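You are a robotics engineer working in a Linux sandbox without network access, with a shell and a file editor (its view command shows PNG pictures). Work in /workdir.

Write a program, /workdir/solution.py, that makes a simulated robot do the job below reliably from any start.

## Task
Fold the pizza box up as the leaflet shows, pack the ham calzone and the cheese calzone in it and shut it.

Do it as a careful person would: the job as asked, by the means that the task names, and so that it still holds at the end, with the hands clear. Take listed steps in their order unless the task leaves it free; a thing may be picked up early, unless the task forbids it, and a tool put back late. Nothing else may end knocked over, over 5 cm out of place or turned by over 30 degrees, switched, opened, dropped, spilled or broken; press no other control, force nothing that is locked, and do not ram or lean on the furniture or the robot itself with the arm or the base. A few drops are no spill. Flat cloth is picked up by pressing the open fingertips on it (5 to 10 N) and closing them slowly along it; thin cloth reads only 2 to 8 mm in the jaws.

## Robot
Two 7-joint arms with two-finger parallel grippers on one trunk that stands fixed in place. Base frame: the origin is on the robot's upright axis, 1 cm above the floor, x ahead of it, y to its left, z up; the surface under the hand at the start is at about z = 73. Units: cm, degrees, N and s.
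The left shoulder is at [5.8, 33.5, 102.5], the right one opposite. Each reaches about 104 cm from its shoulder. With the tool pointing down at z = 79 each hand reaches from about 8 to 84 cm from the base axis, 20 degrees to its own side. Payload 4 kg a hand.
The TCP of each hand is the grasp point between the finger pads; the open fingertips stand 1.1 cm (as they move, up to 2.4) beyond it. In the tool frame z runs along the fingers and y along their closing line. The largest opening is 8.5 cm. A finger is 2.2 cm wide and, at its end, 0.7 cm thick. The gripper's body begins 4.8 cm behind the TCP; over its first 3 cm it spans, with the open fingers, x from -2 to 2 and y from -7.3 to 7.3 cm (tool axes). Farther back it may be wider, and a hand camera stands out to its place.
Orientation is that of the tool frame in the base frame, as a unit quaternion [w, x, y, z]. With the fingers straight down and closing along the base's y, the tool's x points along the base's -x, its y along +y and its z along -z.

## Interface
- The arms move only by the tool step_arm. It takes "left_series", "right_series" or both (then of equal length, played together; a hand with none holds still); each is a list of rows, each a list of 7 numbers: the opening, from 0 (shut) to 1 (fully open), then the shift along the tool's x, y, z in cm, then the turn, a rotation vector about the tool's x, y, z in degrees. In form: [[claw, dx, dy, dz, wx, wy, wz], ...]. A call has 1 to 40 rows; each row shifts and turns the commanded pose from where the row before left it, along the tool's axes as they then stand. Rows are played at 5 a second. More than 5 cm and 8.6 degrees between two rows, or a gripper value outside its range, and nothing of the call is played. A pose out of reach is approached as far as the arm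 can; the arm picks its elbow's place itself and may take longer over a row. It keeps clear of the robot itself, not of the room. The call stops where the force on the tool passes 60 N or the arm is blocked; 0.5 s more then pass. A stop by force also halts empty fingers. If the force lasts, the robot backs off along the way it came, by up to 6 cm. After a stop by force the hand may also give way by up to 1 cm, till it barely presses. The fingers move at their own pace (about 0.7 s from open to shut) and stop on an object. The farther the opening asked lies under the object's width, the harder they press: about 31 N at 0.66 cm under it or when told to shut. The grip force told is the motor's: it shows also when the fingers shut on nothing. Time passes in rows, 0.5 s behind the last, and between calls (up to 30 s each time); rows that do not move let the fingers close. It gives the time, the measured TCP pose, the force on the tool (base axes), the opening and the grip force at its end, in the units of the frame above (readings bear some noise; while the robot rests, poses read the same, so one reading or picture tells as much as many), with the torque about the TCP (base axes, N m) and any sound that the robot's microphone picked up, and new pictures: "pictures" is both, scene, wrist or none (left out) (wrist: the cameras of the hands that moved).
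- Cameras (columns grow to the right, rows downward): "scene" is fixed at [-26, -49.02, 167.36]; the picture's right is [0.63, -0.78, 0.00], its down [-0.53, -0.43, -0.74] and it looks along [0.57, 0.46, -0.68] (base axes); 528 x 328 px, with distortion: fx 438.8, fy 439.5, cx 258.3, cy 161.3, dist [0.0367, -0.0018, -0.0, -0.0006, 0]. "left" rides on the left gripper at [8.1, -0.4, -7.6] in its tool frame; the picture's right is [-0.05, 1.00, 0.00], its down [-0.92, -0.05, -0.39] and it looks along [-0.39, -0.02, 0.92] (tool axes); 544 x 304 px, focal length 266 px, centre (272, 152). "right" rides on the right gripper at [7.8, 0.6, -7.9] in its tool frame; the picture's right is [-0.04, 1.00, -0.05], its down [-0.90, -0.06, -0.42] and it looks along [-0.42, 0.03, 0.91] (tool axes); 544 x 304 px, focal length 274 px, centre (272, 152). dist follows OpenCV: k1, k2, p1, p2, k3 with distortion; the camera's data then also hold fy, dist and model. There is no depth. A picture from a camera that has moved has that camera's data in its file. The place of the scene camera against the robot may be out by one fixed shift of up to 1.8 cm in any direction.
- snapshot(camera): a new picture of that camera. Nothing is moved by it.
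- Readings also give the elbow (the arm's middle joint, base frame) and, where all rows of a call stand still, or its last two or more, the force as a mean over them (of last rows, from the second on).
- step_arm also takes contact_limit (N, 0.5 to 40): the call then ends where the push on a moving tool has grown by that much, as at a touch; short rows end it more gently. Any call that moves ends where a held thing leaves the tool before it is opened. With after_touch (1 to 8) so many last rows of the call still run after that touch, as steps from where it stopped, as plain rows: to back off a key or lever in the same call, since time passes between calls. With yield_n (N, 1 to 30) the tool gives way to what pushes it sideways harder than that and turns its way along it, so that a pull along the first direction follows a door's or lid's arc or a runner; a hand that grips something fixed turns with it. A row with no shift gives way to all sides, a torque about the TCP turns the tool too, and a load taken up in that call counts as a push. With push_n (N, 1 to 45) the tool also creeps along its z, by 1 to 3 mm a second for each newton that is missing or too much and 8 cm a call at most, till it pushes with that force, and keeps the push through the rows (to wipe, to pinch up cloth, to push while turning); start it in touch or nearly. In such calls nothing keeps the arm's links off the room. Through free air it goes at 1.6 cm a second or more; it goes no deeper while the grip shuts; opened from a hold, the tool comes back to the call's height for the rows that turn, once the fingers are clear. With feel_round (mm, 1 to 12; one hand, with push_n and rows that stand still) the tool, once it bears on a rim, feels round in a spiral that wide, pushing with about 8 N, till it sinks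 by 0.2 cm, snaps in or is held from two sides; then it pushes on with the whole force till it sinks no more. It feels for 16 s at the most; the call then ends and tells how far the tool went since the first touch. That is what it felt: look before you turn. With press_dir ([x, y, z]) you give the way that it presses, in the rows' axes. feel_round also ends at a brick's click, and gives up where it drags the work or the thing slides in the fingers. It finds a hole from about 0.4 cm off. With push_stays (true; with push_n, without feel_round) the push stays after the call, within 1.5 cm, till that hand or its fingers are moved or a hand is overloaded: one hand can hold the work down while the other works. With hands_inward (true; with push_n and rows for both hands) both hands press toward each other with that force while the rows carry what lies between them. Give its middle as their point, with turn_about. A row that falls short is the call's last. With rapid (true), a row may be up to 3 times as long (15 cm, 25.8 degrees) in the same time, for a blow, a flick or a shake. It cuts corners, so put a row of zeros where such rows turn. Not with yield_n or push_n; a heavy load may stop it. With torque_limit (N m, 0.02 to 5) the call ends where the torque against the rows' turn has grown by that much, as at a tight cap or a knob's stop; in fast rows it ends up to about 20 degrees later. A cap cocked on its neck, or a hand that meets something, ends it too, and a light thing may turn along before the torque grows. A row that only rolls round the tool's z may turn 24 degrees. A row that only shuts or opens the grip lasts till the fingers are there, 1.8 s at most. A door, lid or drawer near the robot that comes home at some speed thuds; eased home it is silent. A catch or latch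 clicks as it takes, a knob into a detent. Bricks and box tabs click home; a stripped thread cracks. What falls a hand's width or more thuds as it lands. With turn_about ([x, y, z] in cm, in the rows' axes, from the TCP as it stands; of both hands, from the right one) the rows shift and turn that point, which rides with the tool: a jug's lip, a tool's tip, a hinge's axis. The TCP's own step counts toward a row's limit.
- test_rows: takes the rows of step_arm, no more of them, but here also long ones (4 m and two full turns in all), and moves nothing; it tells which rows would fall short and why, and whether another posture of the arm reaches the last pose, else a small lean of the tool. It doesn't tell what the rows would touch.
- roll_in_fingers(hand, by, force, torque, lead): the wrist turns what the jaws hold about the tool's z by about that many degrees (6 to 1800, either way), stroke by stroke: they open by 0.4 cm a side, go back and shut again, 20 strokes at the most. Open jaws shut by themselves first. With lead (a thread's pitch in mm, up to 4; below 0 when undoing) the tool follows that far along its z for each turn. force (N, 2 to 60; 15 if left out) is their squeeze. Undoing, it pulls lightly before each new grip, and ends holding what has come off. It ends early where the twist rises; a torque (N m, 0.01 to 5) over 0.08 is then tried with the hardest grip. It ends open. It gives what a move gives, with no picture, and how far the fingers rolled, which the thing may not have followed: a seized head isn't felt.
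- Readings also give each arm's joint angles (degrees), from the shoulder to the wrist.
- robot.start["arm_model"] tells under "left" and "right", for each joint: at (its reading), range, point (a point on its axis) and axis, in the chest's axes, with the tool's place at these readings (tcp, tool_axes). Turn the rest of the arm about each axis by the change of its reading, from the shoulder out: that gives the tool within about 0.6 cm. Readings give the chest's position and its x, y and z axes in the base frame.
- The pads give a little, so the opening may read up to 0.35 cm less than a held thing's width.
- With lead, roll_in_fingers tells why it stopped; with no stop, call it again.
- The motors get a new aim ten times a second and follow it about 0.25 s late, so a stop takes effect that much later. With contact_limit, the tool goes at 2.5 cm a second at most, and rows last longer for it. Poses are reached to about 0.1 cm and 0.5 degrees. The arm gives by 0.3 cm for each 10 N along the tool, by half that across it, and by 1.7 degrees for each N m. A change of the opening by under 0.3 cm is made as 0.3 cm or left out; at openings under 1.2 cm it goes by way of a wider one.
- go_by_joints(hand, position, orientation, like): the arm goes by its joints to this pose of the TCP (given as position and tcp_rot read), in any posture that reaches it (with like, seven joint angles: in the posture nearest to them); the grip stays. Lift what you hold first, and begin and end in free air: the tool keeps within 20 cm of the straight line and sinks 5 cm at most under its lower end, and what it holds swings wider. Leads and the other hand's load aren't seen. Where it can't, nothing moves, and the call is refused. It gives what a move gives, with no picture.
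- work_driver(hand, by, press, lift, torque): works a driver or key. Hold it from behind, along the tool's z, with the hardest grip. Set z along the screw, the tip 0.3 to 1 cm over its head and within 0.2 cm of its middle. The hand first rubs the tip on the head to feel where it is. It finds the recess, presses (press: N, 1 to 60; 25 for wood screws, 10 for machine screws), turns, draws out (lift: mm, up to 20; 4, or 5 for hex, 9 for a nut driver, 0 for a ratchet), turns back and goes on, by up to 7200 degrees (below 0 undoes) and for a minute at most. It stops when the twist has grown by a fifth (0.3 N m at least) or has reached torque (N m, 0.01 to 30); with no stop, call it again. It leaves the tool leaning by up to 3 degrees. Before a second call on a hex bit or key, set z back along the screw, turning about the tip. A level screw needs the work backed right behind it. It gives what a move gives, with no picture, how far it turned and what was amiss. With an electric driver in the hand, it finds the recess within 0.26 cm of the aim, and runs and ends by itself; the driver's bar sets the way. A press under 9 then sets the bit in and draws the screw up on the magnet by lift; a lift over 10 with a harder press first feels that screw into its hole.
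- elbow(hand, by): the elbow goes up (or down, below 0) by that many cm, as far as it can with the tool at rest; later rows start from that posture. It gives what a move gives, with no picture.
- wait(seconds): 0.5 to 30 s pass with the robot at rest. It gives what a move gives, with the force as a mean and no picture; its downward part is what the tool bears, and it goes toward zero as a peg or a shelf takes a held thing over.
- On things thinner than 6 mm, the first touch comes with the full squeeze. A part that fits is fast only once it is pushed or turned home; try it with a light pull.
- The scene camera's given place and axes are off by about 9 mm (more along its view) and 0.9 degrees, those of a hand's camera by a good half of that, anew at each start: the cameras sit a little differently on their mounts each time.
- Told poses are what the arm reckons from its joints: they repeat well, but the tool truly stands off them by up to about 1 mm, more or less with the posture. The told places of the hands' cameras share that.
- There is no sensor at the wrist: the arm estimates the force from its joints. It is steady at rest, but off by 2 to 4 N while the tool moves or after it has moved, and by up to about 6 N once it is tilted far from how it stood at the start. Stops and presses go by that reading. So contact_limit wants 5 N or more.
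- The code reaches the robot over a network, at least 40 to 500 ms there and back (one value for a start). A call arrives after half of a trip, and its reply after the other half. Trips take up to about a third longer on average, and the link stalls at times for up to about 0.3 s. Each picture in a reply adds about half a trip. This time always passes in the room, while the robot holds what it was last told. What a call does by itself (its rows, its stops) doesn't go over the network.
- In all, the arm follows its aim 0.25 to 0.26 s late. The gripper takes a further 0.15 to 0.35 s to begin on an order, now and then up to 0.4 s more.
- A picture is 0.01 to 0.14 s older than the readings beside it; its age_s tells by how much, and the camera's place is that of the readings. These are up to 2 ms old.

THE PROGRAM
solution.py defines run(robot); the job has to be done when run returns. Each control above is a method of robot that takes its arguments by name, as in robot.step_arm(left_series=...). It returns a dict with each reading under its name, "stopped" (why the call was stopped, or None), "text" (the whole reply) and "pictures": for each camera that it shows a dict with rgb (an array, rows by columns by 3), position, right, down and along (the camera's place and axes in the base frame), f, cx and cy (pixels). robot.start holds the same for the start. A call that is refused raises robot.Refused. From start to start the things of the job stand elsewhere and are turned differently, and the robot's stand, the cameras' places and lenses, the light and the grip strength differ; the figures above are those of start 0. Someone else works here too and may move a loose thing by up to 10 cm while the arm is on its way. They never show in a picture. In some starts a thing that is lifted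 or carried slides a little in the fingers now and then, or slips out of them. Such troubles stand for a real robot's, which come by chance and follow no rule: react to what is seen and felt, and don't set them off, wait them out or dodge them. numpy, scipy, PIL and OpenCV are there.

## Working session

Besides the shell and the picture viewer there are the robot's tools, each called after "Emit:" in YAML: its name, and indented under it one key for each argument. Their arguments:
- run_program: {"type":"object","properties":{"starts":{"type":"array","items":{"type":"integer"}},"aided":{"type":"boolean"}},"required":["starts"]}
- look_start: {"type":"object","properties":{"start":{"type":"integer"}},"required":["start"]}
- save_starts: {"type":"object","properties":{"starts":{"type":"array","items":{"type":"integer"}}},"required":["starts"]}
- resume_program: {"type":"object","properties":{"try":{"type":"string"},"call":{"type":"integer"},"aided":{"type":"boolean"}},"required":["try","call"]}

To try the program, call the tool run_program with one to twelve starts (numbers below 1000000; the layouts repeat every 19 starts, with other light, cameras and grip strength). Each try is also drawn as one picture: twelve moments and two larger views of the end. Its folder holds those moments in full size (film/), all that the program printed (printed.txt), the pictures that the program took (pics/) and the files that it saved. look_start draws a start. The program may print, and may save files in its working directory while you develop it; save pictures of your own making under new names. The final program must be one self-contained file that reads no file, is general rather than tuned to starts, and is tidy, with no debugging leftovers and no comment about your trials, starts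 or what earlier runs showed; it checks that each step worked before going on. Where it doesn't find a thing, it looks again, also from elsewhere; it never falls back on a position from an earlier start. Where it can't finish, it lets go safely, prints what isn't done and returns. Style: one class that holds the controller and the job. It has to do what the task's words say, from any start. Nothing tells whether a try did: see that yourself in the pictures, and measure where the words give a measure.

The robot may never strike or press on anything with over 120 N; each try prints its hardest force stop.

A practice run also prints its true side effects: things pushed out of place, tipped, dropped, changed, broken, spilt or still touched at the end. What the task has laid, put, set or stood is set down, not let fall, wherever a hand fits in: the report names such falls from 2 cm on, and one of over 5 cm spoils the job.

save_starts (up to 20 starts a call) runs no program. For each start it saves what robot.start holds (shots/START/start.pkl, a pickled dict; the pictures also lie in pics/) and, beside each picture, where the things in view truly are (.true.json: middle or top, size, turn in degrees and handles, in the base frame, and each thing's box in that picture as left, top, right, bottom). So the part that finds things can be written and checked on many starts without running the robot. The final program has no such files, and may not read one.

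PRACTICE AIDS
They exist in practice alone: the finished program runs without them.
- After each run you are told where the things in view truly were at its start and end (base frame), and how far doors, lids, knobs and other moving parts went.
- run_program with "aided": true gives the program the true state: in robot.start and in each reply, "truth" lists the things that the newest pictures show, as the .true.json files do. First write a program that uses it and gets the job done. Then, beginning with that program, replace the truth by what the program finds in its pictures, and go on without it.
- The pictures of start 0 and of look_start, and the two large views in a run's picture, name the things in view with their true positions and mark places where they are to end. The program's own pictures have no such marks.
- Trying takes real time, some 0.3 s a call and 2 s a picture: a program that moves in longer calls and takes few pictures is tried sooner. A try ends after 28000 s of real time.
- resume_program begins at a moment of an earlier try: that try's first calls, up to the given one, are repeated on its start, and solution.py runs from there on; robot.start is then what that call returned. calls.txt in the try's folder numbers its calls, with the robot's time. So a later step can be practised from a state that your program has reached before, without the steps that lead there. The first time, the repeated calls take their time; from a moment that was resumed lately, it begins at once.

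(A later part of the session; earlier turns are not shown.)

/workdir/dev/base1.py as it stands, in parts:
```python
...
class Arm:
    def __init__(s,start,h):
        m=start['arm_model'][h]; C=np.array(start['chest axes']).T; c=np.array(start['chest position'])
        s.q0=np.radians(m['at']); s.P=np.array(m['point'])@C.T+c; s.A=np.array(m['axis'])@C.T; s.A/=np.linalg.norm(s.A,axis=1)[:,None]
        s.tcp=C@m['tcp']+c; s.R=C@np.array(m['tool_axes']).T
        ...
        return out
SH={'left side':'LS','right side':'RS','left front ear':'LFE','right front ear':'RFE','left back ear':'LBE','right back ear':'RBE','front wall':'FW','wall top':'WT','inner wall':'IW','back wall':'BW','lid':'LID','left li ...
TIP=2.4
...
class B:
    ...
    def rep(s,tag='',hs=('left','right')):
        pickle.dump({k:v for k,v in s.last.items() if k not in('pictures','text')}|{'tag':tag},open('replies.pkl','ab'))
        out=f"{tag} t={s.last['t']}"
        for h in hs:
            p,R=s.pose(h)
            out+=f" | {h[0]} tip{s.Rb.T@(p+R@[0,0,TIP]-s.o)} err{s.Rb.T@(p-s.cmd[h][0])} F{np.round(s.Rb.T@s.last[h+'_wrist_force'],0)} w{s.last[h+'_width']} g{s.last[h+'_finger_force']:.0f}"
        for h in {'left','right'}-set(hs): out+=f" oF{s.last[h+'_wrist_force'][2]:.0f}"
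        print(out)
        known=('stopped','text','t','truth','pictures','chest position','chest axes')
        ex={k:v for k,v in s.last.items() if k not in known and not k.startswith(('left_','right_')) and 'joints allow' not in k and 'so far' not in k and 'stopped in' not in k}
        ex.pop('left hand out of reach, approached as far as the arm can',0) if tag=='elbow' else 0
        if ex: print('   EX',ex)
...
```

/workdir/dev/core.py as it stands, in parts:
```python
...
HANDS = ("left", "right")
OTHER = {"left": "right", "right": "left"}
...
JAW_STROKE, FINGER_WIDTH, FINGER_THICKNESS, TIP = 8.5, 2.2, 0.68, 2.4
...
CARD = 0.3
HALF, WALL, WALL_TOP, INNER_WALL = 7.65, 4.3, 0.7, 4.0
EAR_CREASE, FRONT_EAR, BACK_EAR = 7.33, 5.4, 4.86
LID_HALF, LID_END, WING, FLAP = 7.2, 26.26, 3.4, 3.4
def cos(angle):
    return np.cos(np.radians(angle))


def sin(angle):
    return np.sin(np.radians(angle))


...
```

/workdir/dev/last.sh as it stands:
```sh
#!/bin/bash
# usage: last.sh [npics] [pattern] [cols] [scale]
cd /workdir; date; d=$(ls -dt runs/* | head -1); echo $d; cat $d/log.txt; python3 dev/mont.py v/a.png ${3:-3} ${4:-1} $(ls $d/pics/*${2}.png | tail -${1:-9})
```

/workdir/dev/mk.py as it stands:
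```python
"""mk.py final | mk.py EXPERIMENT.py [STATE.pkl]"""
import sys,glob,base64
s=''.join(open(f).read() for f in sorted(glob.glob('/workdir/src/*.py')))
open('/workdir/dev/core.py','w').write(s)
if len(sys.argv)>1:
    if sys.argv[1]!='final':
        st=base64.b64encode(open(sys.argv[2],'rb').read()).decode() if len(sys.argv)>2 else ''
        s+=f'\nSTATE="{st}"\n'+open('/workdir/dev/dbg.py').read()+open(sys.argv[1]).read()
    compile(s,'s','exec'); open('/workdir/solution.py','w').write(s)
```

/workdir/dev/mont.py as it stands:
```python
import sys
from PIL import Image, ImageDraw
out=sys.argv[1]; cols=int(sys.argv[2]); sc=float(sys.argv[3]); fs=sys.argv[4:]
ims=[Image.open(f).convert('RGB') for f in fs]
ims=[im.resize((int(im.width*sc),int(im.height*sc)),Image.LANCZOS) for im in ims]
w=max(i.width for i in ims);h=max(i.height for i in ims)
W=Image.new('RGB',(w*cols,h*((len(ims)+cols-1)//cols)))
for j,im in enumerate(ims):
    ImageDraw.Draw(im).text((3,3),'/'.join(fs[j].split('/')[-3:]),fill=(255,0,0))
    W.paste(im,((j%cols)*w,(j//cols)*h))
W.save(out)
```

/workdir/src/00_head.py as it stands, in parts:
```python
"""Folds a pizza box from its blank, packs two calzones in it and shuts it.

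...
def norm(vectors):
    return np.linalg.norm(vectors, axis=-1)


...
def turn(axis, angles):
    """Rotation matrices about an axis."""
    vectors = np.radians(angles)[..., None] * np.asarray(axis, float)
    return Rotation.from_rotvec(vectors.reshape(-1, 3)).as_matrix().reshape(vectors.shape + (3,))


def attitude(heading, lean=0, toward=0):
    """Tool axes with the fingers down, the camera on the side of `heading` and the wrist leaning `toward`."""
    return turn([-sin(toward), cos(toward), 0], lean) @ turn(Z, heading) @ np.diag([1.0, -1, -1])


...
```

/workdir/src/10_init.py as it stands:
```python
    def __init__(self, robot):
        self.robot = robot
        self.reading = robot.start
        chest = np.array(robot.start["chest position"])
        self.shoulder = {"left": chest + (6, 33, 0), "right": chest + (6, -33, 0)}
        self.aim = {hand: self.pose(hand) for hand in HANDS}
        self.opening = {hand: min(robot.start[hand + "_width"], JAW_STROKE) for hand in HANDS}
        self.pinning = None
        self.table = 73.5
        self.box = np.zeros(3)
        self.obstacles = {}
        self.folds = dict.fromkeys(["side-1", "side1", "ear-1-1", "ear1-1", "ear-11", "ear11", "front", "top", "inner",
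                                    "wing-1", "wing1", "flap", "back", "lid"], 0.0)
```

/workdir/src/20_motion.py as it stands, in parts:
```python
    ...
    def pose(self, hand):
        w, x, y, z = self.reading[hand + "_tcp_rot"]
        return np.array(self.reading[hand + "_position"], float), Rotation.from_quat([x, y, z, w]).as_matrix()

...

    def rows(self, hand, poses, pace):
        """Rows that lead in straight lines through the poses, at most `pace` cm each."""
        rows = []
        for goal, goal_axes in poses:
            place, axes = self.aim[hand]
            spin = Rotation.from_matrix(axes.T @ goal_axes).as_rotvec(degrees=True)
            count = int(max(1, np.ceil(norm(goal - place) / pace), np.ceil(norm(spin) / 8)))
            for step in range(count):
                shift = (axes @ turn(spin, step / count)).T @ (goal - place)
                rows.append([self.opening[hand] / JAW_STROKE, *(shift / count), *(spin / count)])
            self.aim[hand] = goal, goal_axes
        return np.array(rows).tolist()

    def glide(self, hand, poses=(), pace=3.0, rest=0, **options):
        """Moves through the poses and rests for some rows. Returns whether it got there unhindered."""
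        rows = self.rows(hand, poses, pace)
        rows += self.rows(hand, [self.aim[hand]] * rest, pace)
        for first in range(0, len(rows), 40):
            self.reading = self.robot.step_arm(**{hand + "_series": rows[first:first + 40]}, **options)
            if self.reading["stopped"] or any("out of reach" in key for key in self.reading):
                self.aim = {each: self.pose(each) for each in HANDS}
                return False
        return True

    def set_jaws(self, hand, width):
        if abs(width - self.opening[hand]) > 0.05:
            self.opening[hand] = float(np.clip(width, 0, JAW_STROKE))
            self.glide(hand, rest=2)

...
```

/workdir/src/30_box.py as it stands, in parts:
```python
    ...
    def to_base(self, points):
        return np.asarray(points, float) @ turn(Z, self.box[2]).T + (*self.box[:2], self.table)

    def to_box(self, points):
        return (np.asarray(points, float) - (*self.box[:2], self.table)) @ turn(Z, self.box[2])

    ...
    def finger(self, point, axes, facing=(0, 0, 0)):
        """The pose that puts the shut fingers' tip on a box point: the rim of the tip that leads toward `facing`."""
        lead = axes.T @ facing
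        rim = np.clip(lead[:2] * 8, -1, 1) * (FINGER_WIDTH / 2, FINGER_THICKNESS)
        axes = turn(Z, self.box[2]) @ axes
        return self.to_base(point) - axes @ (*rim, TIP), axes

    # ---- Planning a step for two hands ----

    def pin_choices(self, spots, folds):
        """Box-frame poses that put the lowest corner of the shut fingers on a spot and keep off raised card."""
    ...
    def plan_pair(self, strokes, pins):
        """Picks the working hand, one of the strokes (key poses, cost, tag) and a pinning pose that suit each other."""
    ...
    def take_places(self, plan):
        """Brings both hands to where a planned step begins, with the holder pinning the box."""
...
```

```bash
cd /workdir && python3 - <<'E'
import re
p='src/20_motion.py'; s=open(p).read()
old=s[s.index('    def rows('):s.index('    def glide(')]
new='''    def rows(self, hand, poses, pace):
        """Rows that lead in straight lines through poses (place, axes and maybe opening), at most `pace` cm each."""
        rows = []
        for goal, goal_axes, *opening in poses:
            (place, axes), width = self.aim[hand], self.opening[hand]
            widen = opening[0] - width if opening else 0
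            spin = Rotation.from_matrix(axes.T @ goal_axes).as_rotvec(degrees=True)
            count = int(np.ceil(max(1, norm(goal - place) / pace, abs(widen) / pace, norm(spin) / 8)))
            for step in range(count):
                shift = (axes @ turn(spin, step / count)).T @ (goal - place)
                claw = np.clip((width + widen * (step + 1) / count) / JAW_STROKE, 0, 1)
                rows.append([claw, *(shift / count), *(spin / count)])
            self.aim[hand], self.opening[hand] = (goal, goal_axes), width + widen
        return np.array(rows).tolist()

'''
open(p,'w').write(s.replace(old,new))
p='src/30_box.py'; s=open(p).read()
s=s.replace('''    # ---- Planning a step''','''    def jaws(self, point, axes, width):
        """The pose and opening that put the middle between the open fingertips on a box point."""
        tip = TIP + 5.715 * (np.sqrt(1 - (width / 11.43 - 0.103) ** 2) - 0.9947)
        axes = turn(Z, self.box[2]) @ axes
        return self.to_base(point) - axes[:, 2] * tip, axes, width

    # ---- Planning a step''')
open(p,'w').write(s)
E
cat > src/40_fold.py <<'E'

    # ---- Folding ----

    def begin_stroke(self, points, headings, spots, **after):
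        """Pins the box on one of the spots and brings the other hand over the first point, fingers down."""
        strokes = [([self.finger(point, attitude(heading)) for point in points], 0, attitude(heading))
                   for heading in headings]
        plan = self.plan_pair(strokes, self.pin_choices(spots, [self.folds, self.folds | after]))
        self.take_places(plan)
        self.find_box_again()
        return plan.hand, plan.tag

    def raise_panel(self, name, crease, out, length, peak, spots):
        """Lifts a flat panel by friction on its edge, then bends it over to `peak` degrees."""
        crease = np.r_[crease, 0]
        keys = [crease + out * far + Z * high for far, high in ((length + 2, 8), (length + 2, 0), (-1.8, 2.3))]
        hand, axes = self.begin_stroke(keys, (0, 90, 180, 270), spots, **{name: 80})
        axes = turn(np.cross(out, Z), 2) @ axes

        def at(far, high):
            return self.finger(crease + out * far + Z * high, axes, -out)

        def behind(angle, radius):
            return at(radius * cos(angle) + CARD / 2 * sin(angle), radius * sin(angle) + CARD / 2 * (1 - cos(angle)))

        radius = length - 1.2
        self.glide(hand, [at(length + 1, 6.5), at(length + 1, 0.8)])
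        self.glide(hand, [at(length + 0.6, -0.1), at(radius, -0.1)], pace=0.4, rest=1)
        self.glide(hand, [at(radius * cos(a), radius * sin(a) + min(a, 20) / 50) for a in range(10, 61, 10)], pace=0.35)
        self.glide(hand, [at(length * 0.7, length * 0.9), at(length + 0.4, length * 0.55), at(length + 0.4, 0.6),
                          at(length * 0.85, 0.6), *(behind(a, length - 0.9) for a in np.linspace(45, peak, 9))],
                   pace=0.6, rest=10)
        self.glide(hand, [*(behind(a, length - 0.6) for a in np.linspace(peak, 70, 5)), at(length * 0.5, 7)], pace=0.9)
        self.folds[name] = 0.7 * peak - 21

    def raise_side(self, sx):
        spots = [(-sx * x, y, CARD, abs(y) / 4) for x, y in ((4.5, 0), (4.5, 3.5), (4.5, -3.5), (2.5, 0))]
        self.raise_panel(f"side{sx}", (sx * HALF, 0), sx * X, WALL, 140, spots)

    def raise_wing(self, sx):
        spots = [(-sx * x, 20 + y, CARD, abs(y) / 4) for x, y in ((4, 0), (4, 3), (4, -3.5), (2.5, 0))]
        self.raise_panel(f"wing{sx}", (sx * LID_HALF, 20), sx * X, WING, 165, spots)

    def raise_flap(self):
        spots = [(x, 16, CARD, abs(x) / 4) for x in (-3, 0, 3)]
        self.raise_panel("flap", (0, LID_END), Y, FLAP, 165, spots)

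    def turn_ear(self, sx, sy):
        """Sweeps an ear round the end of its side wall into the box."""
        keys = np.array([(12, 10.5, 8), (12, 10.5, 1.2), (4.6, 8.5, 1.2), (5, 5, 1.2)]) * (sx, sy, 1)
        spots = [(-sx * x, -sy * y, CARD, 0) for x, y in ((4.5, 0), (4, 4), (0, 4), (4, -3), (-3, 4))]
        hand, axes = self.begin_stroke(keys, (0, 90, 180, 270), spots)

        def behind(angle, high=1.2, gap=0.0):
            along, facing = np.array([-sx * sin(angle), sy * cos(angle), 0]), np.array([sx * cos(angle), sy * sin(angle), 0])
            gap += CARD / 2 + abs(axes.T @ facing)[:2] @ (FINGER_WIDTH / 2, FINGER_THICKNESS)
            return self.finger((sx * 7.75, sy * EAR_CREASE, high) + 3.2 * along + gap * facing, axes)

        self.glide(hand, [behind(0, 6.5, 1.8), behind(0, gap=1.8)], pace=2)
        self.glide(hand, [behind(angle) for angle in np.linspace(0, 155, 12)], pace=0.8, rest=6)
        self.glide(hand, [*(behind(angle) for angle in np.linspace(155, 80, 5)), behind(80, 7)], pace=1.2)
        self.folds[f"ear{sx}{sy}"] = 82

    def raise_front(self):
        keys = [(0, -18.7, 8), (0, -18.7, 0), (0, -8.5, 8.5), (0, -5, 6), (0, -6, 1)]
        spots = [(x, y, CARD, abs(x) / 8) for x, y in ((0, 4), (3.5, 3.5), (-3.5, 3.5), (0, 2))]
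        hand, axes = self.begin_stroke(keys, (0, 180), spots)

        def behind(angle, radius):
            return self.finger((0, -HALF - radius * cos(angle) - CARD / 2 * sin(angle),
                                radius * sin(angle) + CARD / 2 * (1 - cos(angle))), turn(X, -2) @ axes, Y)

        lift = [behind(0, 10)] + [behind(a, 8.5 - max(0, a - 20) / 100) for a in (0, 0, 10, 20, 30, 45)]
        self.glide(hand, [self.finger((0, -17.7, high), axes, Y) for high in (6, 0.8)])
        self.glide(hand, lift + [behind(35, 10), behind(15, 10)], pace=0.5)
        self.glide(hand, lift, pace=0.5)
        self.glide(hand, [behind(angle, 7.9) for angle in (60, 70, 80, 90)], pace=0.5)
        return hand, axes
E
cat > dev/dbg.py <<'E'

import pickle, base64, traceback, time
np.set_printoptions(precision=1,suppress=True,linewidth=200)
_log=open('log.txt','w'); _all=open('all.txt','w')
def log(*a,both=True):
    for f in (_log,_all) if both else (_all,): f.write(' '.join(map(str,a))+'\n'); f.flush()
SH={'left side':'LS','right side':'RS','left front ear':'LFE','right front ear':'RFE','left back ear':'LBE','right back ear':'RBE','front wall':'FW','wall top':'WT','inner wall':'IW','back wall':'BW','lid':'LID','left lid wing':'LW','right lid wing':'RW','lid flap':'FL'}
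class Spy:
    def __init__(s,r): s.r=r; s.start=r.start; s.Refused=r.Refused; s.n=0; s.T={}; s.shown={}; s.job=None; s.loud=False; s.see(r.start)
    def see(s,rep):
        s.new={t['name'].replace('pizza box ',''):t for t in rep.get('truth') or []}; s.T.update(s.new)
    def changes(s):
        out=[]
        for k,v in SH.items():
            if k in s.new and abs(s.new[k]['now']-s.shown.get(k,0))>1.5: s.shown[k]=s.new[k]['now']; out.append(f"{v}={s.shown[k]:.0f}")
        for k in ('pizza box','ham calzone','cheese calzone'):
            b=s.new.get(k)
            if b:
                v=np.array([*b['centre'],b['yaw'],b['tilt']])
                if (abs(v-s.shown.get(k,0))>[.15,.15,.15,1.5,1.5]).any(): s.shown[k]=v; out.append(f'{k[:3]}{v}')
        return ' '.join(out)
    def __getattr__(s,name):
        def call(**kw):
            try: rep=getattr(s.r,name)(**kw)
            except s.Refused as e: log('REFUSED',name,str(e)[:150]); raise
            s.n+=1; s.see(rep); j=s.job; out=f"{s.n} {name[:4]} t={rep.get('t')}"
            for h in HANDS:
                if (h+'_series' in kw or kw.get('hand')==h) and h+'_position' in rep:
                    R=Rotation.from_quat(np.roll(rep[h+'_tcp_rot'],-1)).as_matrix(); p=np.array(rep[h+'_position']); w=rep[h+'_width']
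                    tip=TIP+5.715*(np.sqrt(1-(w/11.43-0.103)**2)-0.9947)
                    out+=f" {h[0]}{j.to_box(p+R[:,2]*tip)} F{np.round(rep[h+'_wrist_force']@turn(Z,j.box[2])).astype(int)}"+(f" w{w} g{rep[h+'_finger_force']:.0f}" if w>0.05 else '')
            ex={k:v for k,v in rep.items() if k not in ('text','t','truth','pictures','chest position','chest axes') and v is not None and not k.startswith(('left_','right_'))}
            ex={k:v for k,v in ex.items() if 'so far' not in k and 'joints allow' not in k and 'stopped in' not in k}
            log(out,'#',s.changes(),ex or '',both=s.loud or bool(ex))
            return rep
        return call
class Dbg(PizzaBoxPacker):
    def __init__(s,robot):
        spy=Spy(robot); spy.job=s; super().__init__(spy)
        if STATE:
            d=pickle.loads(base64.b64decode(STATE)); spy.n=d.pop('n'); spy.T=d.pop('T')|spy.T; s.__dict__.update(d)
    def mark(s,tag):
        r=s.robot
        log(f'== {tag} call {r.n} t={s.reading["t"]} box{s.box}',' '.join(f"{v}={r.T[k]['now']:.0f}"+'?'*(k not in r.new) for k,v in SH.items() if k in r.T and abs(r.T[k]['now'])>1))
        pickle.dump({k:v for k,v in s.__dict__.items() if k not in('robot','reading')}|{'n':r.n,'T':r.T},open(f'state{r.n}.pkl','wb'))
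    def snap(s,*cams):
        for c in cams or ('scene',): s.robot.snapshot(camera=c)
    def true_box(s):
        T=s.robot.new; b=s.robot.T['pizza box']; c=np.array(b['centre'][:2]); yaw=b['yaw']
        P={'left side':(-7.65,0),'right side':(7.65,0),'front wall':(0,-7.65),'back wall':(0,7.65)}
        A=np.array([v for k,v in P.items() if k in T]+[(0,0)]); B=np.array([T[k]['pivot'][:2] for k in P if k in T]+[c])
        if len(A)>3:
            yaw=np.degrees(np.angle((((B-B.mean(0))@[1,1j])*((A-A.mean(0))@[1,-1j])).sum())); c=B.mean(0)-turn(Z,yaw)[:2,:2]@A.mean(0)
        return np.array([*c,yaw])
class Aided(Dbg):
    def find_box_again(s): s.box=s.true_box()
    def room8(s):
        s.table=74.68; s.find_box_again()
        s.obstacles={'wall':np.array([[0,-1,0,-46.]]),'stove':np.array([[0,1,0,-23.],[0,0,1,97]]),'leaflet':np.array([[-1,0,0,-78.],[0,0,1,102]])}
def run(robot):
    try: main(robot)
    except Exception: log(traceback.format_exc()[-700:])
E
cat > /tmp/e.py <<'E'
def main(robot):
    s=Aided(robot); s.room8()
    for sx in(-1,1): s.raise_side(sx); s.mark('side')
    for sx,sy in ((1,-1),(1,1),(-1,1),(-1,-1)): s.turn_ear(sx,sy); s.mark('ear')
    s.snap('scene','left','right'); s.robot.loud=True
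    s.h,s.ax=h,ax=s.raise_front(); s.snap(); s.mark('front')
    for a in (20,40,60): s.glide(h,[s.finger((0,-7.3+3.3*sin(a),4.6+3.3*cos(a)),ax,Y)],pace=0.5)
    def J(f,yo,rho=3.0):
        yi=-6.95+rho*cos(f)+.15*sin(f); return s.jaws((0,(yi+yo)/2,4.45-rho*sin(f)+.15*cos(f)),ax,yi-yo)
    s.glide(h,[J(-20,-11,2.5)],pace=0.4)
    for f,yo in ((0,-11),(25,-11),(35,-7.85),(55,-7.85),(75,-7.85),(90,-7.85)): s.glide(h,[J(f,yo)],pace=0.4,pictures='both' if f in(0,55) else 'none')
    s.set_jaws(h,0); s.snap(OTHER[h]); s.set_jaws(h,4); s.glide(h,[s.jaws((0,-7.3,8),ax,4)],pictures='both'); s.mark('roll')
E
python3 dev/mk.py /tmp/e.py
```

```text
(no output)
```

Emit:
run_program:
  starts: [8]
  aided: true

```text
start 8: the program ran to its end; ended at 220 s after 91 calls; force stops 0; side effects: pizza box is still touched; picture: runs/027_start8/film.png
truly, at the start (base frame, cm): pizza box middle [40.5, 12.3, 74.8], turned -89.0 degrees; ham calzone middle [53.9, -9.2, 77.0], turned 110.0 degrees; pizza box inside top [40.7, 12.3, 75.0], turned -89.0 degrees; cheese calzone middle [43.9, -10.2, 77.0], turned -165.0 degrees; baking board middle [49.1, -10.7, 75.2], turned -89.0 degrees; pizza box left back ear middle [50.2, 22.2, 74.8], turned to 0.0 degrees (shut 90.0, open 0.0); pizza box back wall middle [50.4, 12.4, 74.8], turned to -0.0 degrees (shut 90.0, open 0.0); pizza box left lid wing middle [59.8, 21.4, 74.8], turned to 0.0 degrees (shut 90.0, open 0.0); pizza box left side middle [40.4, 22.1, 74.8], turned to 0.0 degrees (shut 90.0, open 0.0); pizza box lid middle [59.7, 12.6, 74.8], turned to -0.0 degrees (shut 90.0, open 0.0); pizza box right back ear middle [50.4, 2.7, 74.8], turned to 0.0 degrees (shut 90.0, open 0.0); pizza box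 right lid wing middle [60.1, 3.7, 74.8], turned to 0.0 degrees (shut 90.0, open 0.0); pizza box lid flap middle [68.5, 12.7, 74.8], turned to 0.0 degrees (shut 90.0, open 0.0); pizza box right side middle [40.7, 2.5, 74.8], turned to 0.0 degrees (shut 90.0, open 0.0); pizza box left front ear middle [30.4, 22.0, 74.8], turned to -0.0 degrees (shut 90.0, open 0.0); pizza box front wall middle [30.7, 12.2, 74.8], turned to -0.0 degrees (shut 90.0, open 0.0)
truly, at the end (base frame, cm): pizza box middle [41.2, 12.6, 74.8], turned -88.0 degrees; ham calzone middle [53.9, -9.2, 77.0], turned 110.0 degrees; pizza box inside top [41.3, 12.6, 75.0], turned -88.0 degrees; cheese calzone middle [43.9, -10.2, 77.0], turned -165.0 degrees; pizza box back wall middle [51.0, 12.9, 74.8], turned to 0.0 degrees (shut 90.0, open 0.0); pizza box right back ear middle [48.8, 6.6, 77.7], turned to 86.5 degrees (shut 90.0, open 0.0); pizza box left back ear middle [48.7, 19.0, 77.7], turned to 81.4 degrees (shut 90.0, open 0.0); pizza box right side middle [41.4, 4.1, 76.8], turned to 67.1 degrees (shut 90.0, open 0.0); pizza box left front ear middle [33.4, 18.2, 77.8], turned to 84.1 degrees (shut 90.0, open 0.0); pizza box right front ear middle [33.7, 6.3, 77.9], turned to 82.2 degrees (shut 90.0, open 0.0); pizza box left side middle [40.9, 21.0, 76.9], turned to 69.2 degrees (shut 90.0, open 0.0); pizza box front wall middle [31.4, 12.3, 74.8], turned to -0.0 degrees (shut 90.0, open 0.0); pizza box wall top middle [28.9, 12.2, 74.8], turned to -1.5 degrees (shut 90.0, open 0.0); pizza box inner wall middle [26.4, 12.1, 74.7], turned to -1.5 degrees (shut 90.0, open 0.0); pizza box lid middle [60.3, 13.2, 74.8], turned to -0.0 degrees (shut 90.0, open 0.0); pizza box right lid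 wing middle [60.8, 4.4, 74.8], turned to 0.0 degrees (shut 90.0, open 0.0)
truly, parts that move: pizza box left back ear turns from 90 (shut) to 0 (open) degrees: 0 at the start, -2.3 to 150.8 on the way, 81.4 at the end; pizza box back wall turns from 90 (shut) to 0 (open) degrees: -0 at the start, -0 to 0.1 on the way, 0 at the end; pizza box left lid wing turns from 90 (shut) to 0 (open) degrees: 0 at the start, 0 to 0 on the way, 0 at the end; pizza box left side turns from 90 (shut) to 0 (open) degrees: 0 at the start, 0 to 135.5 on the way, 69.2 at the end; pizza box lid turns from 90 (shut) to 0 (open) degrees: -0 at the start, -0.1 to -0 on the way, -0 at the end; pizza box right back ear turns from 90 (shut) to 0 (open) degrees: 0 at the start, -1.2 to 159.8 on the way, 86.5 at the end; pizza box right lid wing turns from 90 (shut) to 0 (open) degrees: 0 at the start, 0 to 0 on the way, 0 at the end; pizza box lid flap turns from 90 (shut) to 0 (open) degrees: 0 at the start, 0 to 0 on the way, 0 at the end
```

```bash
cd /workdir && dev/last.sh 9
```

```text
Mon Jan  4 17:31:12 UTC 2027
runs/027_start8
== side call 12 t=40.9 box[ 40.6  12.4 -89.3] LS=74 LFE=-1 LBE=-1
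== side call 24 t=75.2 box[ 40.6  12.4 -88.9] LS=74 RS=73 LFE=-1 LBE=-1
== ear call 33 t=96.4 box[ 40.7  12.4 -88.9] LS=74 RS=69 LFE=-1 RFE=82 LBE=-1
== ear call 43 t=119.8 box[ 40.8  12.4 -88.9] LS=74 RS=67 LFE=-1 RFE=82 LBE=-1 RBE=87
== ear call 53 t=142.1 box[ 40.9  12.6 -87.4] LS=70 RS=67 LFE=-1 RFE=82 LBE=81 RBE=86
== ear call 62 t=165.1 box[ 41.   12.7 -87.6] LS=69 RS=67 LFE=84 RFE=82 LBE=81 RBE=86
63 snap t=None #  {'taken': ''}
64 snap t=None #  {'taken': ''}
65 snap t=None #  {'taken': ''}
66 step t=166.7 l[1.1 3.7 1.3] F[ 0  0 -1] #  
67 step t=167.9 l[1.2 3.7 8.8] F[ 0  1 -1] #  
68 go_b t=169.8 r[13.6 -3.5 11.6] F[-1  0 -1] #  
69 go_b t=172.1 l[0.3 2.9 8.8] F[1 1 0] #  
70 step t=173.3 l[0.3 2.8 1.6] F[0 0 3] #  
71 step t=175.4 l[0.3 2.8 0.6] F[-4 -5 42] #  
72 go_b t=182.0 r[  0.  -18.7   7.9] F[-2  2 -1] #  
73 step t=183.3 r[  0.  -18.3   0.8] F[ 0  1 -1] #  
74 step t=190.5 r[  0.  -18.1   2.6] F[-1  1  0] #  
75 step t=195.8 r[ -0.  -14.3   5.9] F[-1  0  1] #  
76 step t=199.2 r[-0.  -8.6  8. ] F[-1  1  0] #  
77 snap t=None #  {'taken': ''}
== front call 77 t=199.2 box[ 41.1  12.6 -87.9] LS=69 RS=67 LFE=84 RFE=82 LBE=81 RBE=86 WT=-2 IW=-2
78 step t=200.7 r[-0.  -7.   7.6] F[ 1 -1 -1] #  
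79 step t=201.9 r[-0.  -5.9  7.1] F[0 0 0] #  
80 step t=203.1 r[-0.  -5.2  6.2] F[-1  0  0] #  
81 step t=206.8 r[-0.  -8.   5.4] F[-2  1 -1] w6.4 g0 #  
82 step t=208.0 r[-0.1 -7.6  4.4] F[-1  1  0] w7.08 g0 #  
83 step t=210.0 r[ 0.  -7.7  3.2] F[0 1 1] w6.8 g0 #  
84 step t=212.4 r[ 0.  -6.2  2.7] F[ 0  1 -1] w3.48 g0 #  
85 step t=213.9 r[-0.  -6.6  2. ] F[-1  0  0] w2.76 g0 #  
86 step t=215.1 r[-0.  -7.   1.4] F[-1  1 -1] w1.84 g0 #  
87 step t=216.1 r[-0.  -7.4  1.3] F[-1  0  0] w1.04 g0 #  
88 step t=217.5 r[-0.  -7.4  1.4] F[-1  0  0] #  
89 snap t=None #  {'taken': ''}
90 step t=219.2 r[-0.  -7.4  1.6] F[-1  0 -1] w4.0 g0 #  
91 step t=220.3 r[-0.  -7.4  7.9] F[-1  1 -2] w4.0 g0 #  
== roll call 91 t=220.3 box[ 41.1  12.6 -87.9] LS=69 RS=67 LFE=84 RFE=82 LBE=81 RBE=86 WT=-2 IW=-2
```

```bash
cd /workdir && python3 - <<'E'
p='src/40_fold.py'; s=open(p).read()
old=s[s.index('        lift = [behind(0, 10)]'):s.index('        self.glide(hand, [behind(angle, 7.9)')]
new='''        self.glide(hand, [self.finger((0, -17.7, high), axes, Y) for high in (6, 0.5)])
        self.glide(hand, [behind(-3.5, 10)], pace=0.2, contact_limit=5)
        low = np.degrees(self.to_box(self.pose(hand)[0] - Z * TIP)[2] / 9)
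        lift = [behind(low, 10)] + [behind(a, 8.5 - max(0, a - 20) / 100) for a in (low, low, 10, 20, 30, 45)]
        self.glide(hand, lift, pace=0.5)
        self.glide(hand, [behind(35, 10), behind(15, 10)], pace=0.5)
        self.glide(hand, lift, pace=0.5)
'''
open(p,'w').write(s.replace(old,new))
p='dev/dbg.py'; s=open(p).read()
s=s.replace("not in ('text','t',","not in ('text','taken','t',")
open(p,'w').write(s)
p='/tmp/e.py'; s=open(p).read().split('\n')
open(p,'w').write('\n'.join(s[:2]+s[4:]))
E
python3 dev/mk.py /tmp/e.py runs/027_start8/state62.pkl
```

```text
(no output)
```

Emit:
resume_program:
  try: "027_start8"
  call: 62
  aided: true

```text
start 8: the program ran to its end; ended at 232 s after 31 calls; force stops 0; side effects: pizza box is still touched; pizza box inner is still touched; picture: runs/028_start8/film.png
truly, at the start (base frame, cm): pizza box middle [40.5, 12.3, 74.8], turned -89.0 degrees; ham calzone middle [53.9, -9.2, 77.0], turned 110.0 degrees; pizza box inside top [40.7, 12.3, 75.0], turned -89.0 degrees; cheese calzone middle [43.9, -10.2, 77.0], turned -165.0 degrees; baking board middle [49.1, -10.7, 75.2], turned -89.0 degrees; pizza box left back ear middle [50.2, 22.2, 74.8], turned to 0.0 degrees (shut 90.0, open 0.0); pizza box back wall middle [50.4, 12.4, 74.8], turned to -0.0 degrees (shut 90.0, open 0.0); pizza box left lid wing middle [59.8, 21.4, 74.8], turned to 0.0 degrees (shut 90.0, open 0.0); pizza box left side middle [40.4, 22.1, 74.8], turned to 0.0 degrees (shut 90.0, open 0.0); pizza box lid middle [59.7, 12.6, 74.8], turned to -0.0 degrees (shut 90.0, open 0.0); pizza box right back ear middle [50.4, 2.7, 74.8], turned to 0.0 degrees (shut 90.0, open 0.0); pizza box right lid wing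 middle [60.1, 3.7, 74.8], turned to 0.0 degrees (shut 90.0, open 0.0); pizza box lid flap middle [68.5, 12.7, 74.8], turned to 0.0 degrees (shut 90.0, open 0.0); pizza box right side middle [40.7, 2.5, 74.8], turned to 0.0 degrees (shut 90.0, open 0.0); pizza box left front ear middle [30.4, 22.0, 74.8], turned to -0.0 degrees (shut 90.0, open 0.0); pizza box front wall middle [30.7, 12.2, 74.8], turned to -0.0 degrees (shut 90.0, open 0.0)
truly, at the end (base frame, cm): pizza box middle [41.4, 12.6, 74.8], turned -88.0 degrees; ham calzone middle [53.9, -9.2, 77.0], turned 110.0 degrees; pizza box inside top [41.6, 12.6, 75.0], turned -88.0 degrees; cheese calzone middle [43.9, -10.2, 77.0], turned -165.0 degrees; pizza box inner wall middle [34.9, 12.3, 81.3], turned to 2.2 degrees (shut 90.0, open 0.0); pizza box wall top middle [33.4, 12.3, 79.4], turned to 43.5 degrees (shut 90.0, open 0.0); pizza box back wall middle [51.3, 12.9, 74.8], turned to 0.0 degrees (shut 90.0, open 0.0); pizza box right back ear middle [49.1, 6.7, 77.7], turned to 86.5 degrees (shut 90.0, open 0.0); pizza box left back ear middle [48.9, 18.9, 77.7], turned to 81.3 degrees (shut 90.0, open 0.0); pizza box front wall middle [33.5, 12.3, 77.0], turned to 82.2 degrees (shut 90.0, open 0.0); pizza box right side middle [41.7, 4.2, 76.9], turned to 70.5 degrees (shut 90.0, open 0.0); pizza box left front ear middle [33.9, 18.1, 77.8], turned to 90.2 degrees (shut 90.0, open 0.0); pizza box right front ear middle [34.3, 6.5, 77.8], turned to 90.1 degrees (shut 90.0, open 0.0); pizza box left side middle [41.2, 20.9, 76.9], turned to 70.2 degrees (shut 90.0, open 0.0); pizza box lid middle [60.6, 13.2, 74.8], turned to -0.0 degrees (shut 90.0, open 0.0); pizza box right lid wing middle [61.1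, 4.4, 74.8], turned to 0.0 degrees (shut 90.0, open 0.0)
truly, parts that move: pizza box left back ear turns from 90 (shut) to 0 (open) degrees: 0 at the start, -2.3 to 150.8 on the way, 81.3 at the end; pizza box back wall turns from 90 (shut) to 0 (open) degrees: -0 at the start, -0 to 0.1 on the way, 0 at the end; pizza box left lid wing turns from 90 (shut) to 0 (open) degrees: 0 at the start, 0 to 0 on the way, 0 at the end; pizza box left side turns from 90 (shut) to 0 (open) degrees: 0 at the start, 0 to 135.5 on the way, 70.2 at the end; pizza box lid turns from 90 (shut) to 0 (open) degrees: -0 at the start, -0.1 to -0 on the way, -0 at the end; pizza box right back ear turns from 90 (shut) to 0 (open) degrees: 0 at the start, -1.2 to 159.8 on the way, 86.5 at the end; pizza box right lid wing turns from 90 (shut) to 0 (open) degrees: 0 at the start, 0 to 0 on the way, 0 at the end; pizza box lid flap turns from 90 (shut) to 0 (open) degrees: 0 at the start, 0 to 0 on the way, 0 at the end
```

```bash
cd /workdir && dev/last.sh 9
```

```text
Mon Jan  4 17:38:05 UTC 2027
runs/028_start8
66 step t=166.7 l[1.  3.6 1.2] F[ 0  0 -1] #  
67 step t=167.9 l[1.1 3.6 8.8] F[ 0  0 -1] #  
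68 go_b t=169.7 r[13.5 -3.5 11.6] F[ 0  1 -1] #  
69 go_b t=171.9 l[0.4 2.9 8.8] F[1 0 0] #  
70 step t=173.1 l[0.3 2.8 1.6] F[0 1 3] #  
71 step t=175.3 l[0.3 2.9 0.6] F[-4 -6 42] #  
72 go_b t=181.9 r[  0.  -18.7   8. ] F[-2  2 -1] #  
73 step t=183.1 r[  0.  -18.4   0.4] F[-1  0 -1] #  
74 step t=184.9 r[ -0.  -18.3  -0.6] F[-1  1  0] #  
75 step t=189.7 r[ -0.  -14.6   5.9] F[ 0 -4  2] # FW=33 WT=15 IW=13 piz[ 41.4  12.6  74.8 -88.    0. ] 
76 step t=192.6 r[ -0.  -18.1   2.6] F[-1  2  0] # FW=10 WT=-1 IW=-0 
77 step t=198.6 r[  0.  -14.4   5.8] F[ 1 -1  0] # FW=44 WT=8 IW=7 
78 step t=202.0 r[-0.  -8.6  7.9] F[-1 -2 -1] # LFE=87 RFE=87 FW=84 
79 snap t=None #  
== front call 79 t=202.0 box[ 41.1  12.6 -87.9] LS=69 RS=67 LFE=87 RFE=87 LBE=81 RBE=86 FW=84 WT=8 IW=7
80 step t=203.6 r[-0.  -6.9  7.6] F[ 0 -1 -1] # LFE=103 RFE=102 FW=95 
81 step t=204.8 r[-0.  -5.9  7.2] F[-1 -1  2] # LFE=115 RFE=112 FW=98 WT=14 IW=11 
82 step t=206.0 r[-0.1 -5.1  6.4] F[-2  0  4] # LS=67 LFE=124 RFE=121 FW=100 WT=25 IW=13 
83 step t=209.8 r[-0.1 -7.6  5.6] F[-2  1  5] w6.52 g1 # LS=63 RS=63 LFE=140 RFE=139 FW=106 WT=29 IW=9 
84 step t=211.4 r[-0.2 -7.3  4.8] F[-2  1  5] w7.28 g2 # LFE=143 RFE=142 WT=36 
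85 step t=212.9 r[-0.2 -7.3  3.7] F[-2  1  6] w7.24 g2 # LFE=136 RFE=136 WT=42 
86 step t=215.3 r[-0.1 -5.9  3.2] F[-1  1  7] w3.96 g1 # LFE=131 RFE=131 FW=103 
87 step t=216.3 r[-0.2 -6.2  3. ] F[ 1  0 16] w3.44 g11 # LS=65 RS=65 LFE=123 RFE=123 FW=93 WT=55 IW=12 
88 step t=217.5 r[-0.2 -6.5  2.8] F[ 2  2 20] w3.48 g12 # LS=67 RS=67 LFE=121 RFE=121 FW=88 WT=62 
89 step t=218.5 r[-0.2 -6.7  2.7] F[ 2  3 20] w3.52 g13 # FW=85 WT=67 
90 step t=224.3 r[-0.2 -6.8  2.6] F[ 2  3 19] w3.52 g13 # LS=69 RS=68 WT=69 
91 snap t=None #  
92 step t=231.0 r[-0.2 -6.6  3. ] F[-1 -2  4] w4.52 g0 # LS=70 RS=71 LFE=129 RFE=129 FW=100 WT=55 IW=4 
93 step t=232.2 r[-0.  -7.4  7.9] F[ 0  0 -1] w4.16 g0 # LFE=89 RFE=89 FW=81 WT=44 
== roll call 93 t=232.2 box[ 41.1  12.6 -87.9] LS=70 RS=70 LFE=89 RFE=89 LBE=81 RBE=86 FW=81 WT=44 IW=2
```

View /workdir/v/a.png

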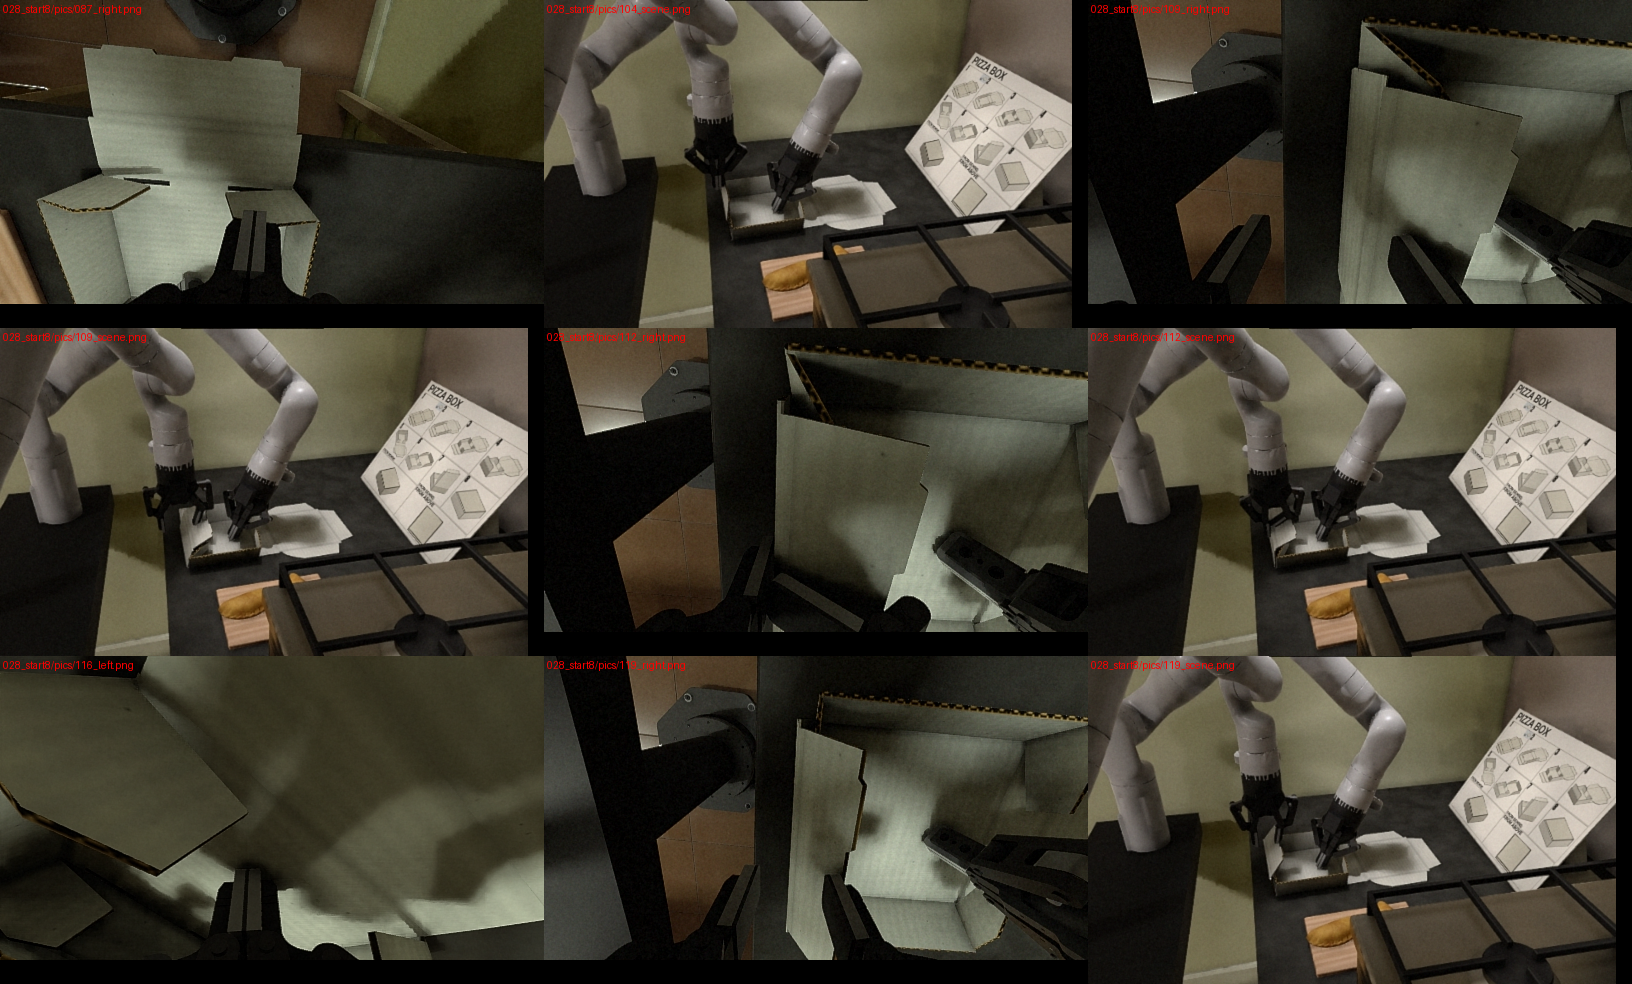

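```bash
cd /workdir
python3 - <<'E'
p='src/40_fold.py'; s=open(p).read()
old=s[s.index('        self.glide(hand, lift, pace=0.5)\n        self.glide(hand, [behind(angle, 7.9)'):s.index('        return hand, axes\n',s.index('def raise_front'))]
open(p,'w').write(s.replace(old,''))
E
cat > /tmp/e.py <<'E'
def P(fw,b,rho=3.1):
    e=lambda t:np.array([0,-cos(t),sin(t)])
    return np.array([0,-HALF,.15])+4.3*e(fw)+.7*e(fw+min(90,.65*b))+rho*e(fw+b)+.15*e(fw+b-90)
def main(robot):
    s=Aided(robot); s.room8()
    s.snap('scene','left','right')
    s.h,s.ax=h,ax=s.raise_front(); s.mark('front'); s.robot.loud=True
    G=lambda *ps,**k:s.glide(h,[s.finger(p,ax,Y) for p in ps],pace=0.5,**k)
    G((0,-17.5,0.4),(0,-16.3,0.4),(0,-15.6,2.8),(0,-13.95,5.4))
    G(P(35,55));G(P(45,90),pictures='wrist');G(P(65,90));G(P(85,90),pictures='wrist'); s.mark('flat')
    for b in (110,130,150,165,180,190): G(P(87,b),pictures='wrist')
    s.glide(h,rest=10); s.mark('in')
    G(P(87,150),P(87,120),P(87,90),(0,-4,9),pictures='both'); s.mark('roll')
E
python3 dev/mk.py /tmp/e.py runs/027_start8/state62.pkl
```

```text
(no output)
```

Emit:
resume_program:
  try: "027_start8"
  call: 62
  aided: true

```text
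start 8: the program ran to its end; ended at 219 s after 27 calls; force stops 0; side effects: pizza box is still touched; picture: runs/029_start8/film.png
truly, at the start (base frame, cm): pizza box middle [40.5, 12.3, 74.8], turned -89.0 degrees; ham calzone middle [53.9, -9.2, 77.0], turned 110.0 degrees; pizza box inside top [40.7, 12.3, 75.0], turned -89.0 degrees; cheese calzone middle [43.9, -10.2, 77.0], turned -165.0 degrees; baking board middle [49.1, -10.7, 75.2], turned -89.0 degrees; pizza box left back ear middle [50.2, 22.2, 74.8], turned to 0.0 degrees (shut 90.0, open 0.0); pizza box back wall middle [50.4, 12.4, 74.8], turned to -0.0 degrees (shut 90.0, open 0.0); pizza box left lid wing middle [59.8, 21.4, 74.8], turned to 0.0 degrees (shut 90.0, open 0.0); pizza box left side middle [40.4, 22.1, 74.8], turned to 0.0 degrees (shut 90.0, open 0.0); pizza box lid middle [59.7, 12.6, 74.8], turned to -0.0 degrees (shut 90.0, open 0.0); pizza box right back ear middle [50.4, 2.7, 74.8], turned to 0.0 degrees (shut 90.0, open 0.0); pizza box right lid wing middle [60.1, 3.7, 74.8], turned to 0.0 degrees (shut 90.0, open 0.0); pizza box lid flap middle [68.5, 12.7, 74.8], turned to 0.0 degrees (shut 90.0, open 0.0); pizza box right side middle [40.7, 2.5, 74.8], turned to 0.0 degrees (shut 90.0, open 0.0); pizza box left front ear middle [30.4, 22.0, 74.8], turned to -0.0 degrees (shut 90.0, open 0.0); pizza box front wall middle [30.7, 12.2, 74.8], turned to -0.0 degrees (shut 90.0, open 0.0)
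truly, at the end (base frame, cm): pizza box middle [41.3, 12.6, 74.8], turned -88.0 degrees; ham calzone middle [53.9, -9.2, 77.0], turned 110.0 degrees; pizza box inside top [41.5, 12.6, 75.0], turned -88.0 degrees; cheese calzone middle [43.9, -10.2, 77.0], turned -165.0 degrees; pizza box back wall middle [51.1, 12.9, 74.8], turned to 0.0 degrees (shut 90.0, open 0.0); pizza box inner wall middle [32.4, 12.3, 79.8], turned to 1.3 degrees (shut 90.0, open 0.0); pizza box right back ear middle [49.0, 6.2, 77.9], turned to 86.5 degrees (shut 90.0, open 0.0); pizza box left back ear middle [48.8, 19.5, 77.9], turned to 81.4 degrees (shut 90.0, open 0.0); pizza box right side middle [41.6, 3.9, 76.7], turned to 59.7 degrees (shut 90.0, open 0.0); pizza box wall top middle [30.7, 12.2, 78.0], turned to 89.7 degrees (shut 90.0, open 0.0); pizza box left side middle [41.0, 21.3, 76.7], turned to 60.2 degrees (shut 90.0, open 0.0); pizza box left front ear middle [34.1, 18.7, 78.0], turned to 97.2 degrees (shut 90.0, open 0.0); pizza box right front ear middle [34.5, 5.9, 78.0], turned to 96.9 degrees (shut 90.0, open 0.0); pizza box front wall middle [32.1, 12.3, 76.3], turned to 42.6 degrees (shut 90.0, open 0.0); pizza box lid middle [60.4, 13.2, 74.8], turned to -0.0 degrees (shut 90.0, open 0.0); pizza box right lid wing middle [61.0, 4.4, 74.8], turned to 0.0 degrees (shut 90.0, open 0.0)
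truly, parts that move: pizza box left back ear turns from 90 (shut) to 0 (open) degrees: 0 at the start, 0 to 81.4 on the way, 81.4 at the end; pizza box back wall turns from 90 (shut) to 0 (open) degrees: -0 at the start, -0 to -0 on the way, 0 at the end; pizza box left lid wing turns from 90 (shut) to 0 (open) degrees: 0 at the start, 0 to 0 on the way, 0 at the end; pizza box left side turns from 90 (shut) to 0 (open) degrees: 0 at the start, 0 to 69.2 on the way, 60.2 at the end; pizza box lid turns from 90 (shut) to 0 (open) degrees: -0 at the start, -0 to -0 on the way, -0 at the end; pizza box right back ear turns from 90 (shut) to 0 (open) degrees: 0 at the start, 0 to 86.5 on the way, 86.5 at the end; pizza box right lid wing turns from 90 (shut) to 0 (open) degrees: 0 at the start, 0 to 0 on the way, 0 at the end; pizza box lid flap turns from 90 (shut) to 0 (open) degrees: 0 at the start, 0 to 0 on the way, 0 at the end
```

```bash
cd /workdir && dev/last.sh 9 right 3 0.8
```

```text
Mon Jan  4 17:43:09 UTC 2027
runs/029_start8
== front call 76 t=193.0 box[ 41.1  12.7 -87.8] LS=69 RS=67 LFE=84 RFE=82 LBE=81 RBE=86 FW=9 WT=4
77 step t=197.5 r[ -0.  -14.8   5.3] F[0 0 0] # FW=36 WT=15 IW=9 
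78 step t=199.3 r[  0.  -12.3   6.3] F[ 0 -1  0] # FW=55 
79 step t=201.3 r[ 0.  -9.2  6.1] F[-1 -2  0] # LFE=86 RFE=86 FW=81 WT=12 IW=6 
80 step t=202.9 r[-0.  -7.2  6. ] F[-1 -3  0] # LFE=113 RFE=109 FW=98 
81 step t=204.5 r[-0.  -5.6  5.3] F[ 0 -7  3] # LS=66 RS=65 LFE=152 RFE=150 FW=108 WT=23 IW=9 
== flat call 81 t=204.5 box[ 41.1  12.7 -87.8] LS=66 RS=65 LFE=152 RFE=150 LBE=81 RBE=86 FW=108 WT=23 IW=9
82 step t=205.7 r[-0.  -4.9  4.5] F[ 1 -2  9] # LS=62 RS=62 RFE=152 FW=111 WT=58 IW=7 
83 step t=206.9 r[-0.  -4.6  3.9] F[ 3  3 16] # LS=57 RS=57 LFE=160 RFE=160 FW=115 WT=77 IW=1 
84 step t=208.1 r[-0.  -4.7  3.5] F[ 4 11 23] # LS=54 RS=54 LFE=171 RFE=171 FW=116 WT=111 IW=-2 
85 step t=209.1 r[-0.  -4.9  3.6] F[ 4 16 30] # FW=113 WT=117 
86 step t=210.1 r[-0.  -6.2  3.9] F[ 9  7 40] # LS=56 RS=56 LFE=166 RFE=166 FW=96 WT=139 
87 step t=211.1 r[ 0.  -8.   1.5] F[1 0 3] # LS=59 RS=58 LFE=121 RFE=121 FW=22 WT=157 IW=12 
88 step t=213.8 r[ 0.  -8.1  1.4] F[0 2 1] # LFE=117 RFE=117 FW=18 IW=9 
== in call 88 t=213.8 box[ 41.1  12.7 -87.8] LS=59 RS=58 LFE=117 RFE=117 LBE=81 RBE=86 FW=18 WT=157 IW=9
89 step t=218.5 r[-0.  -4.7  8.5] F[ 0  2 -1] # LFE=97 RFE=97 FW=43 WT=90 IW=1 {'right hand out of reach, approached as far as the arm can': 'row 21 (row 21: the arm would meet the other arm; short by 0.4 cm and 0.0 degrees)'}
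== roll call 89 t=218.5 box[ 41.1  12.7 -87.8] LS=60 RS=60 LFE=97 RFE=97 LBE=81 RBE=86 FW=43 WT=90 IW=1
```

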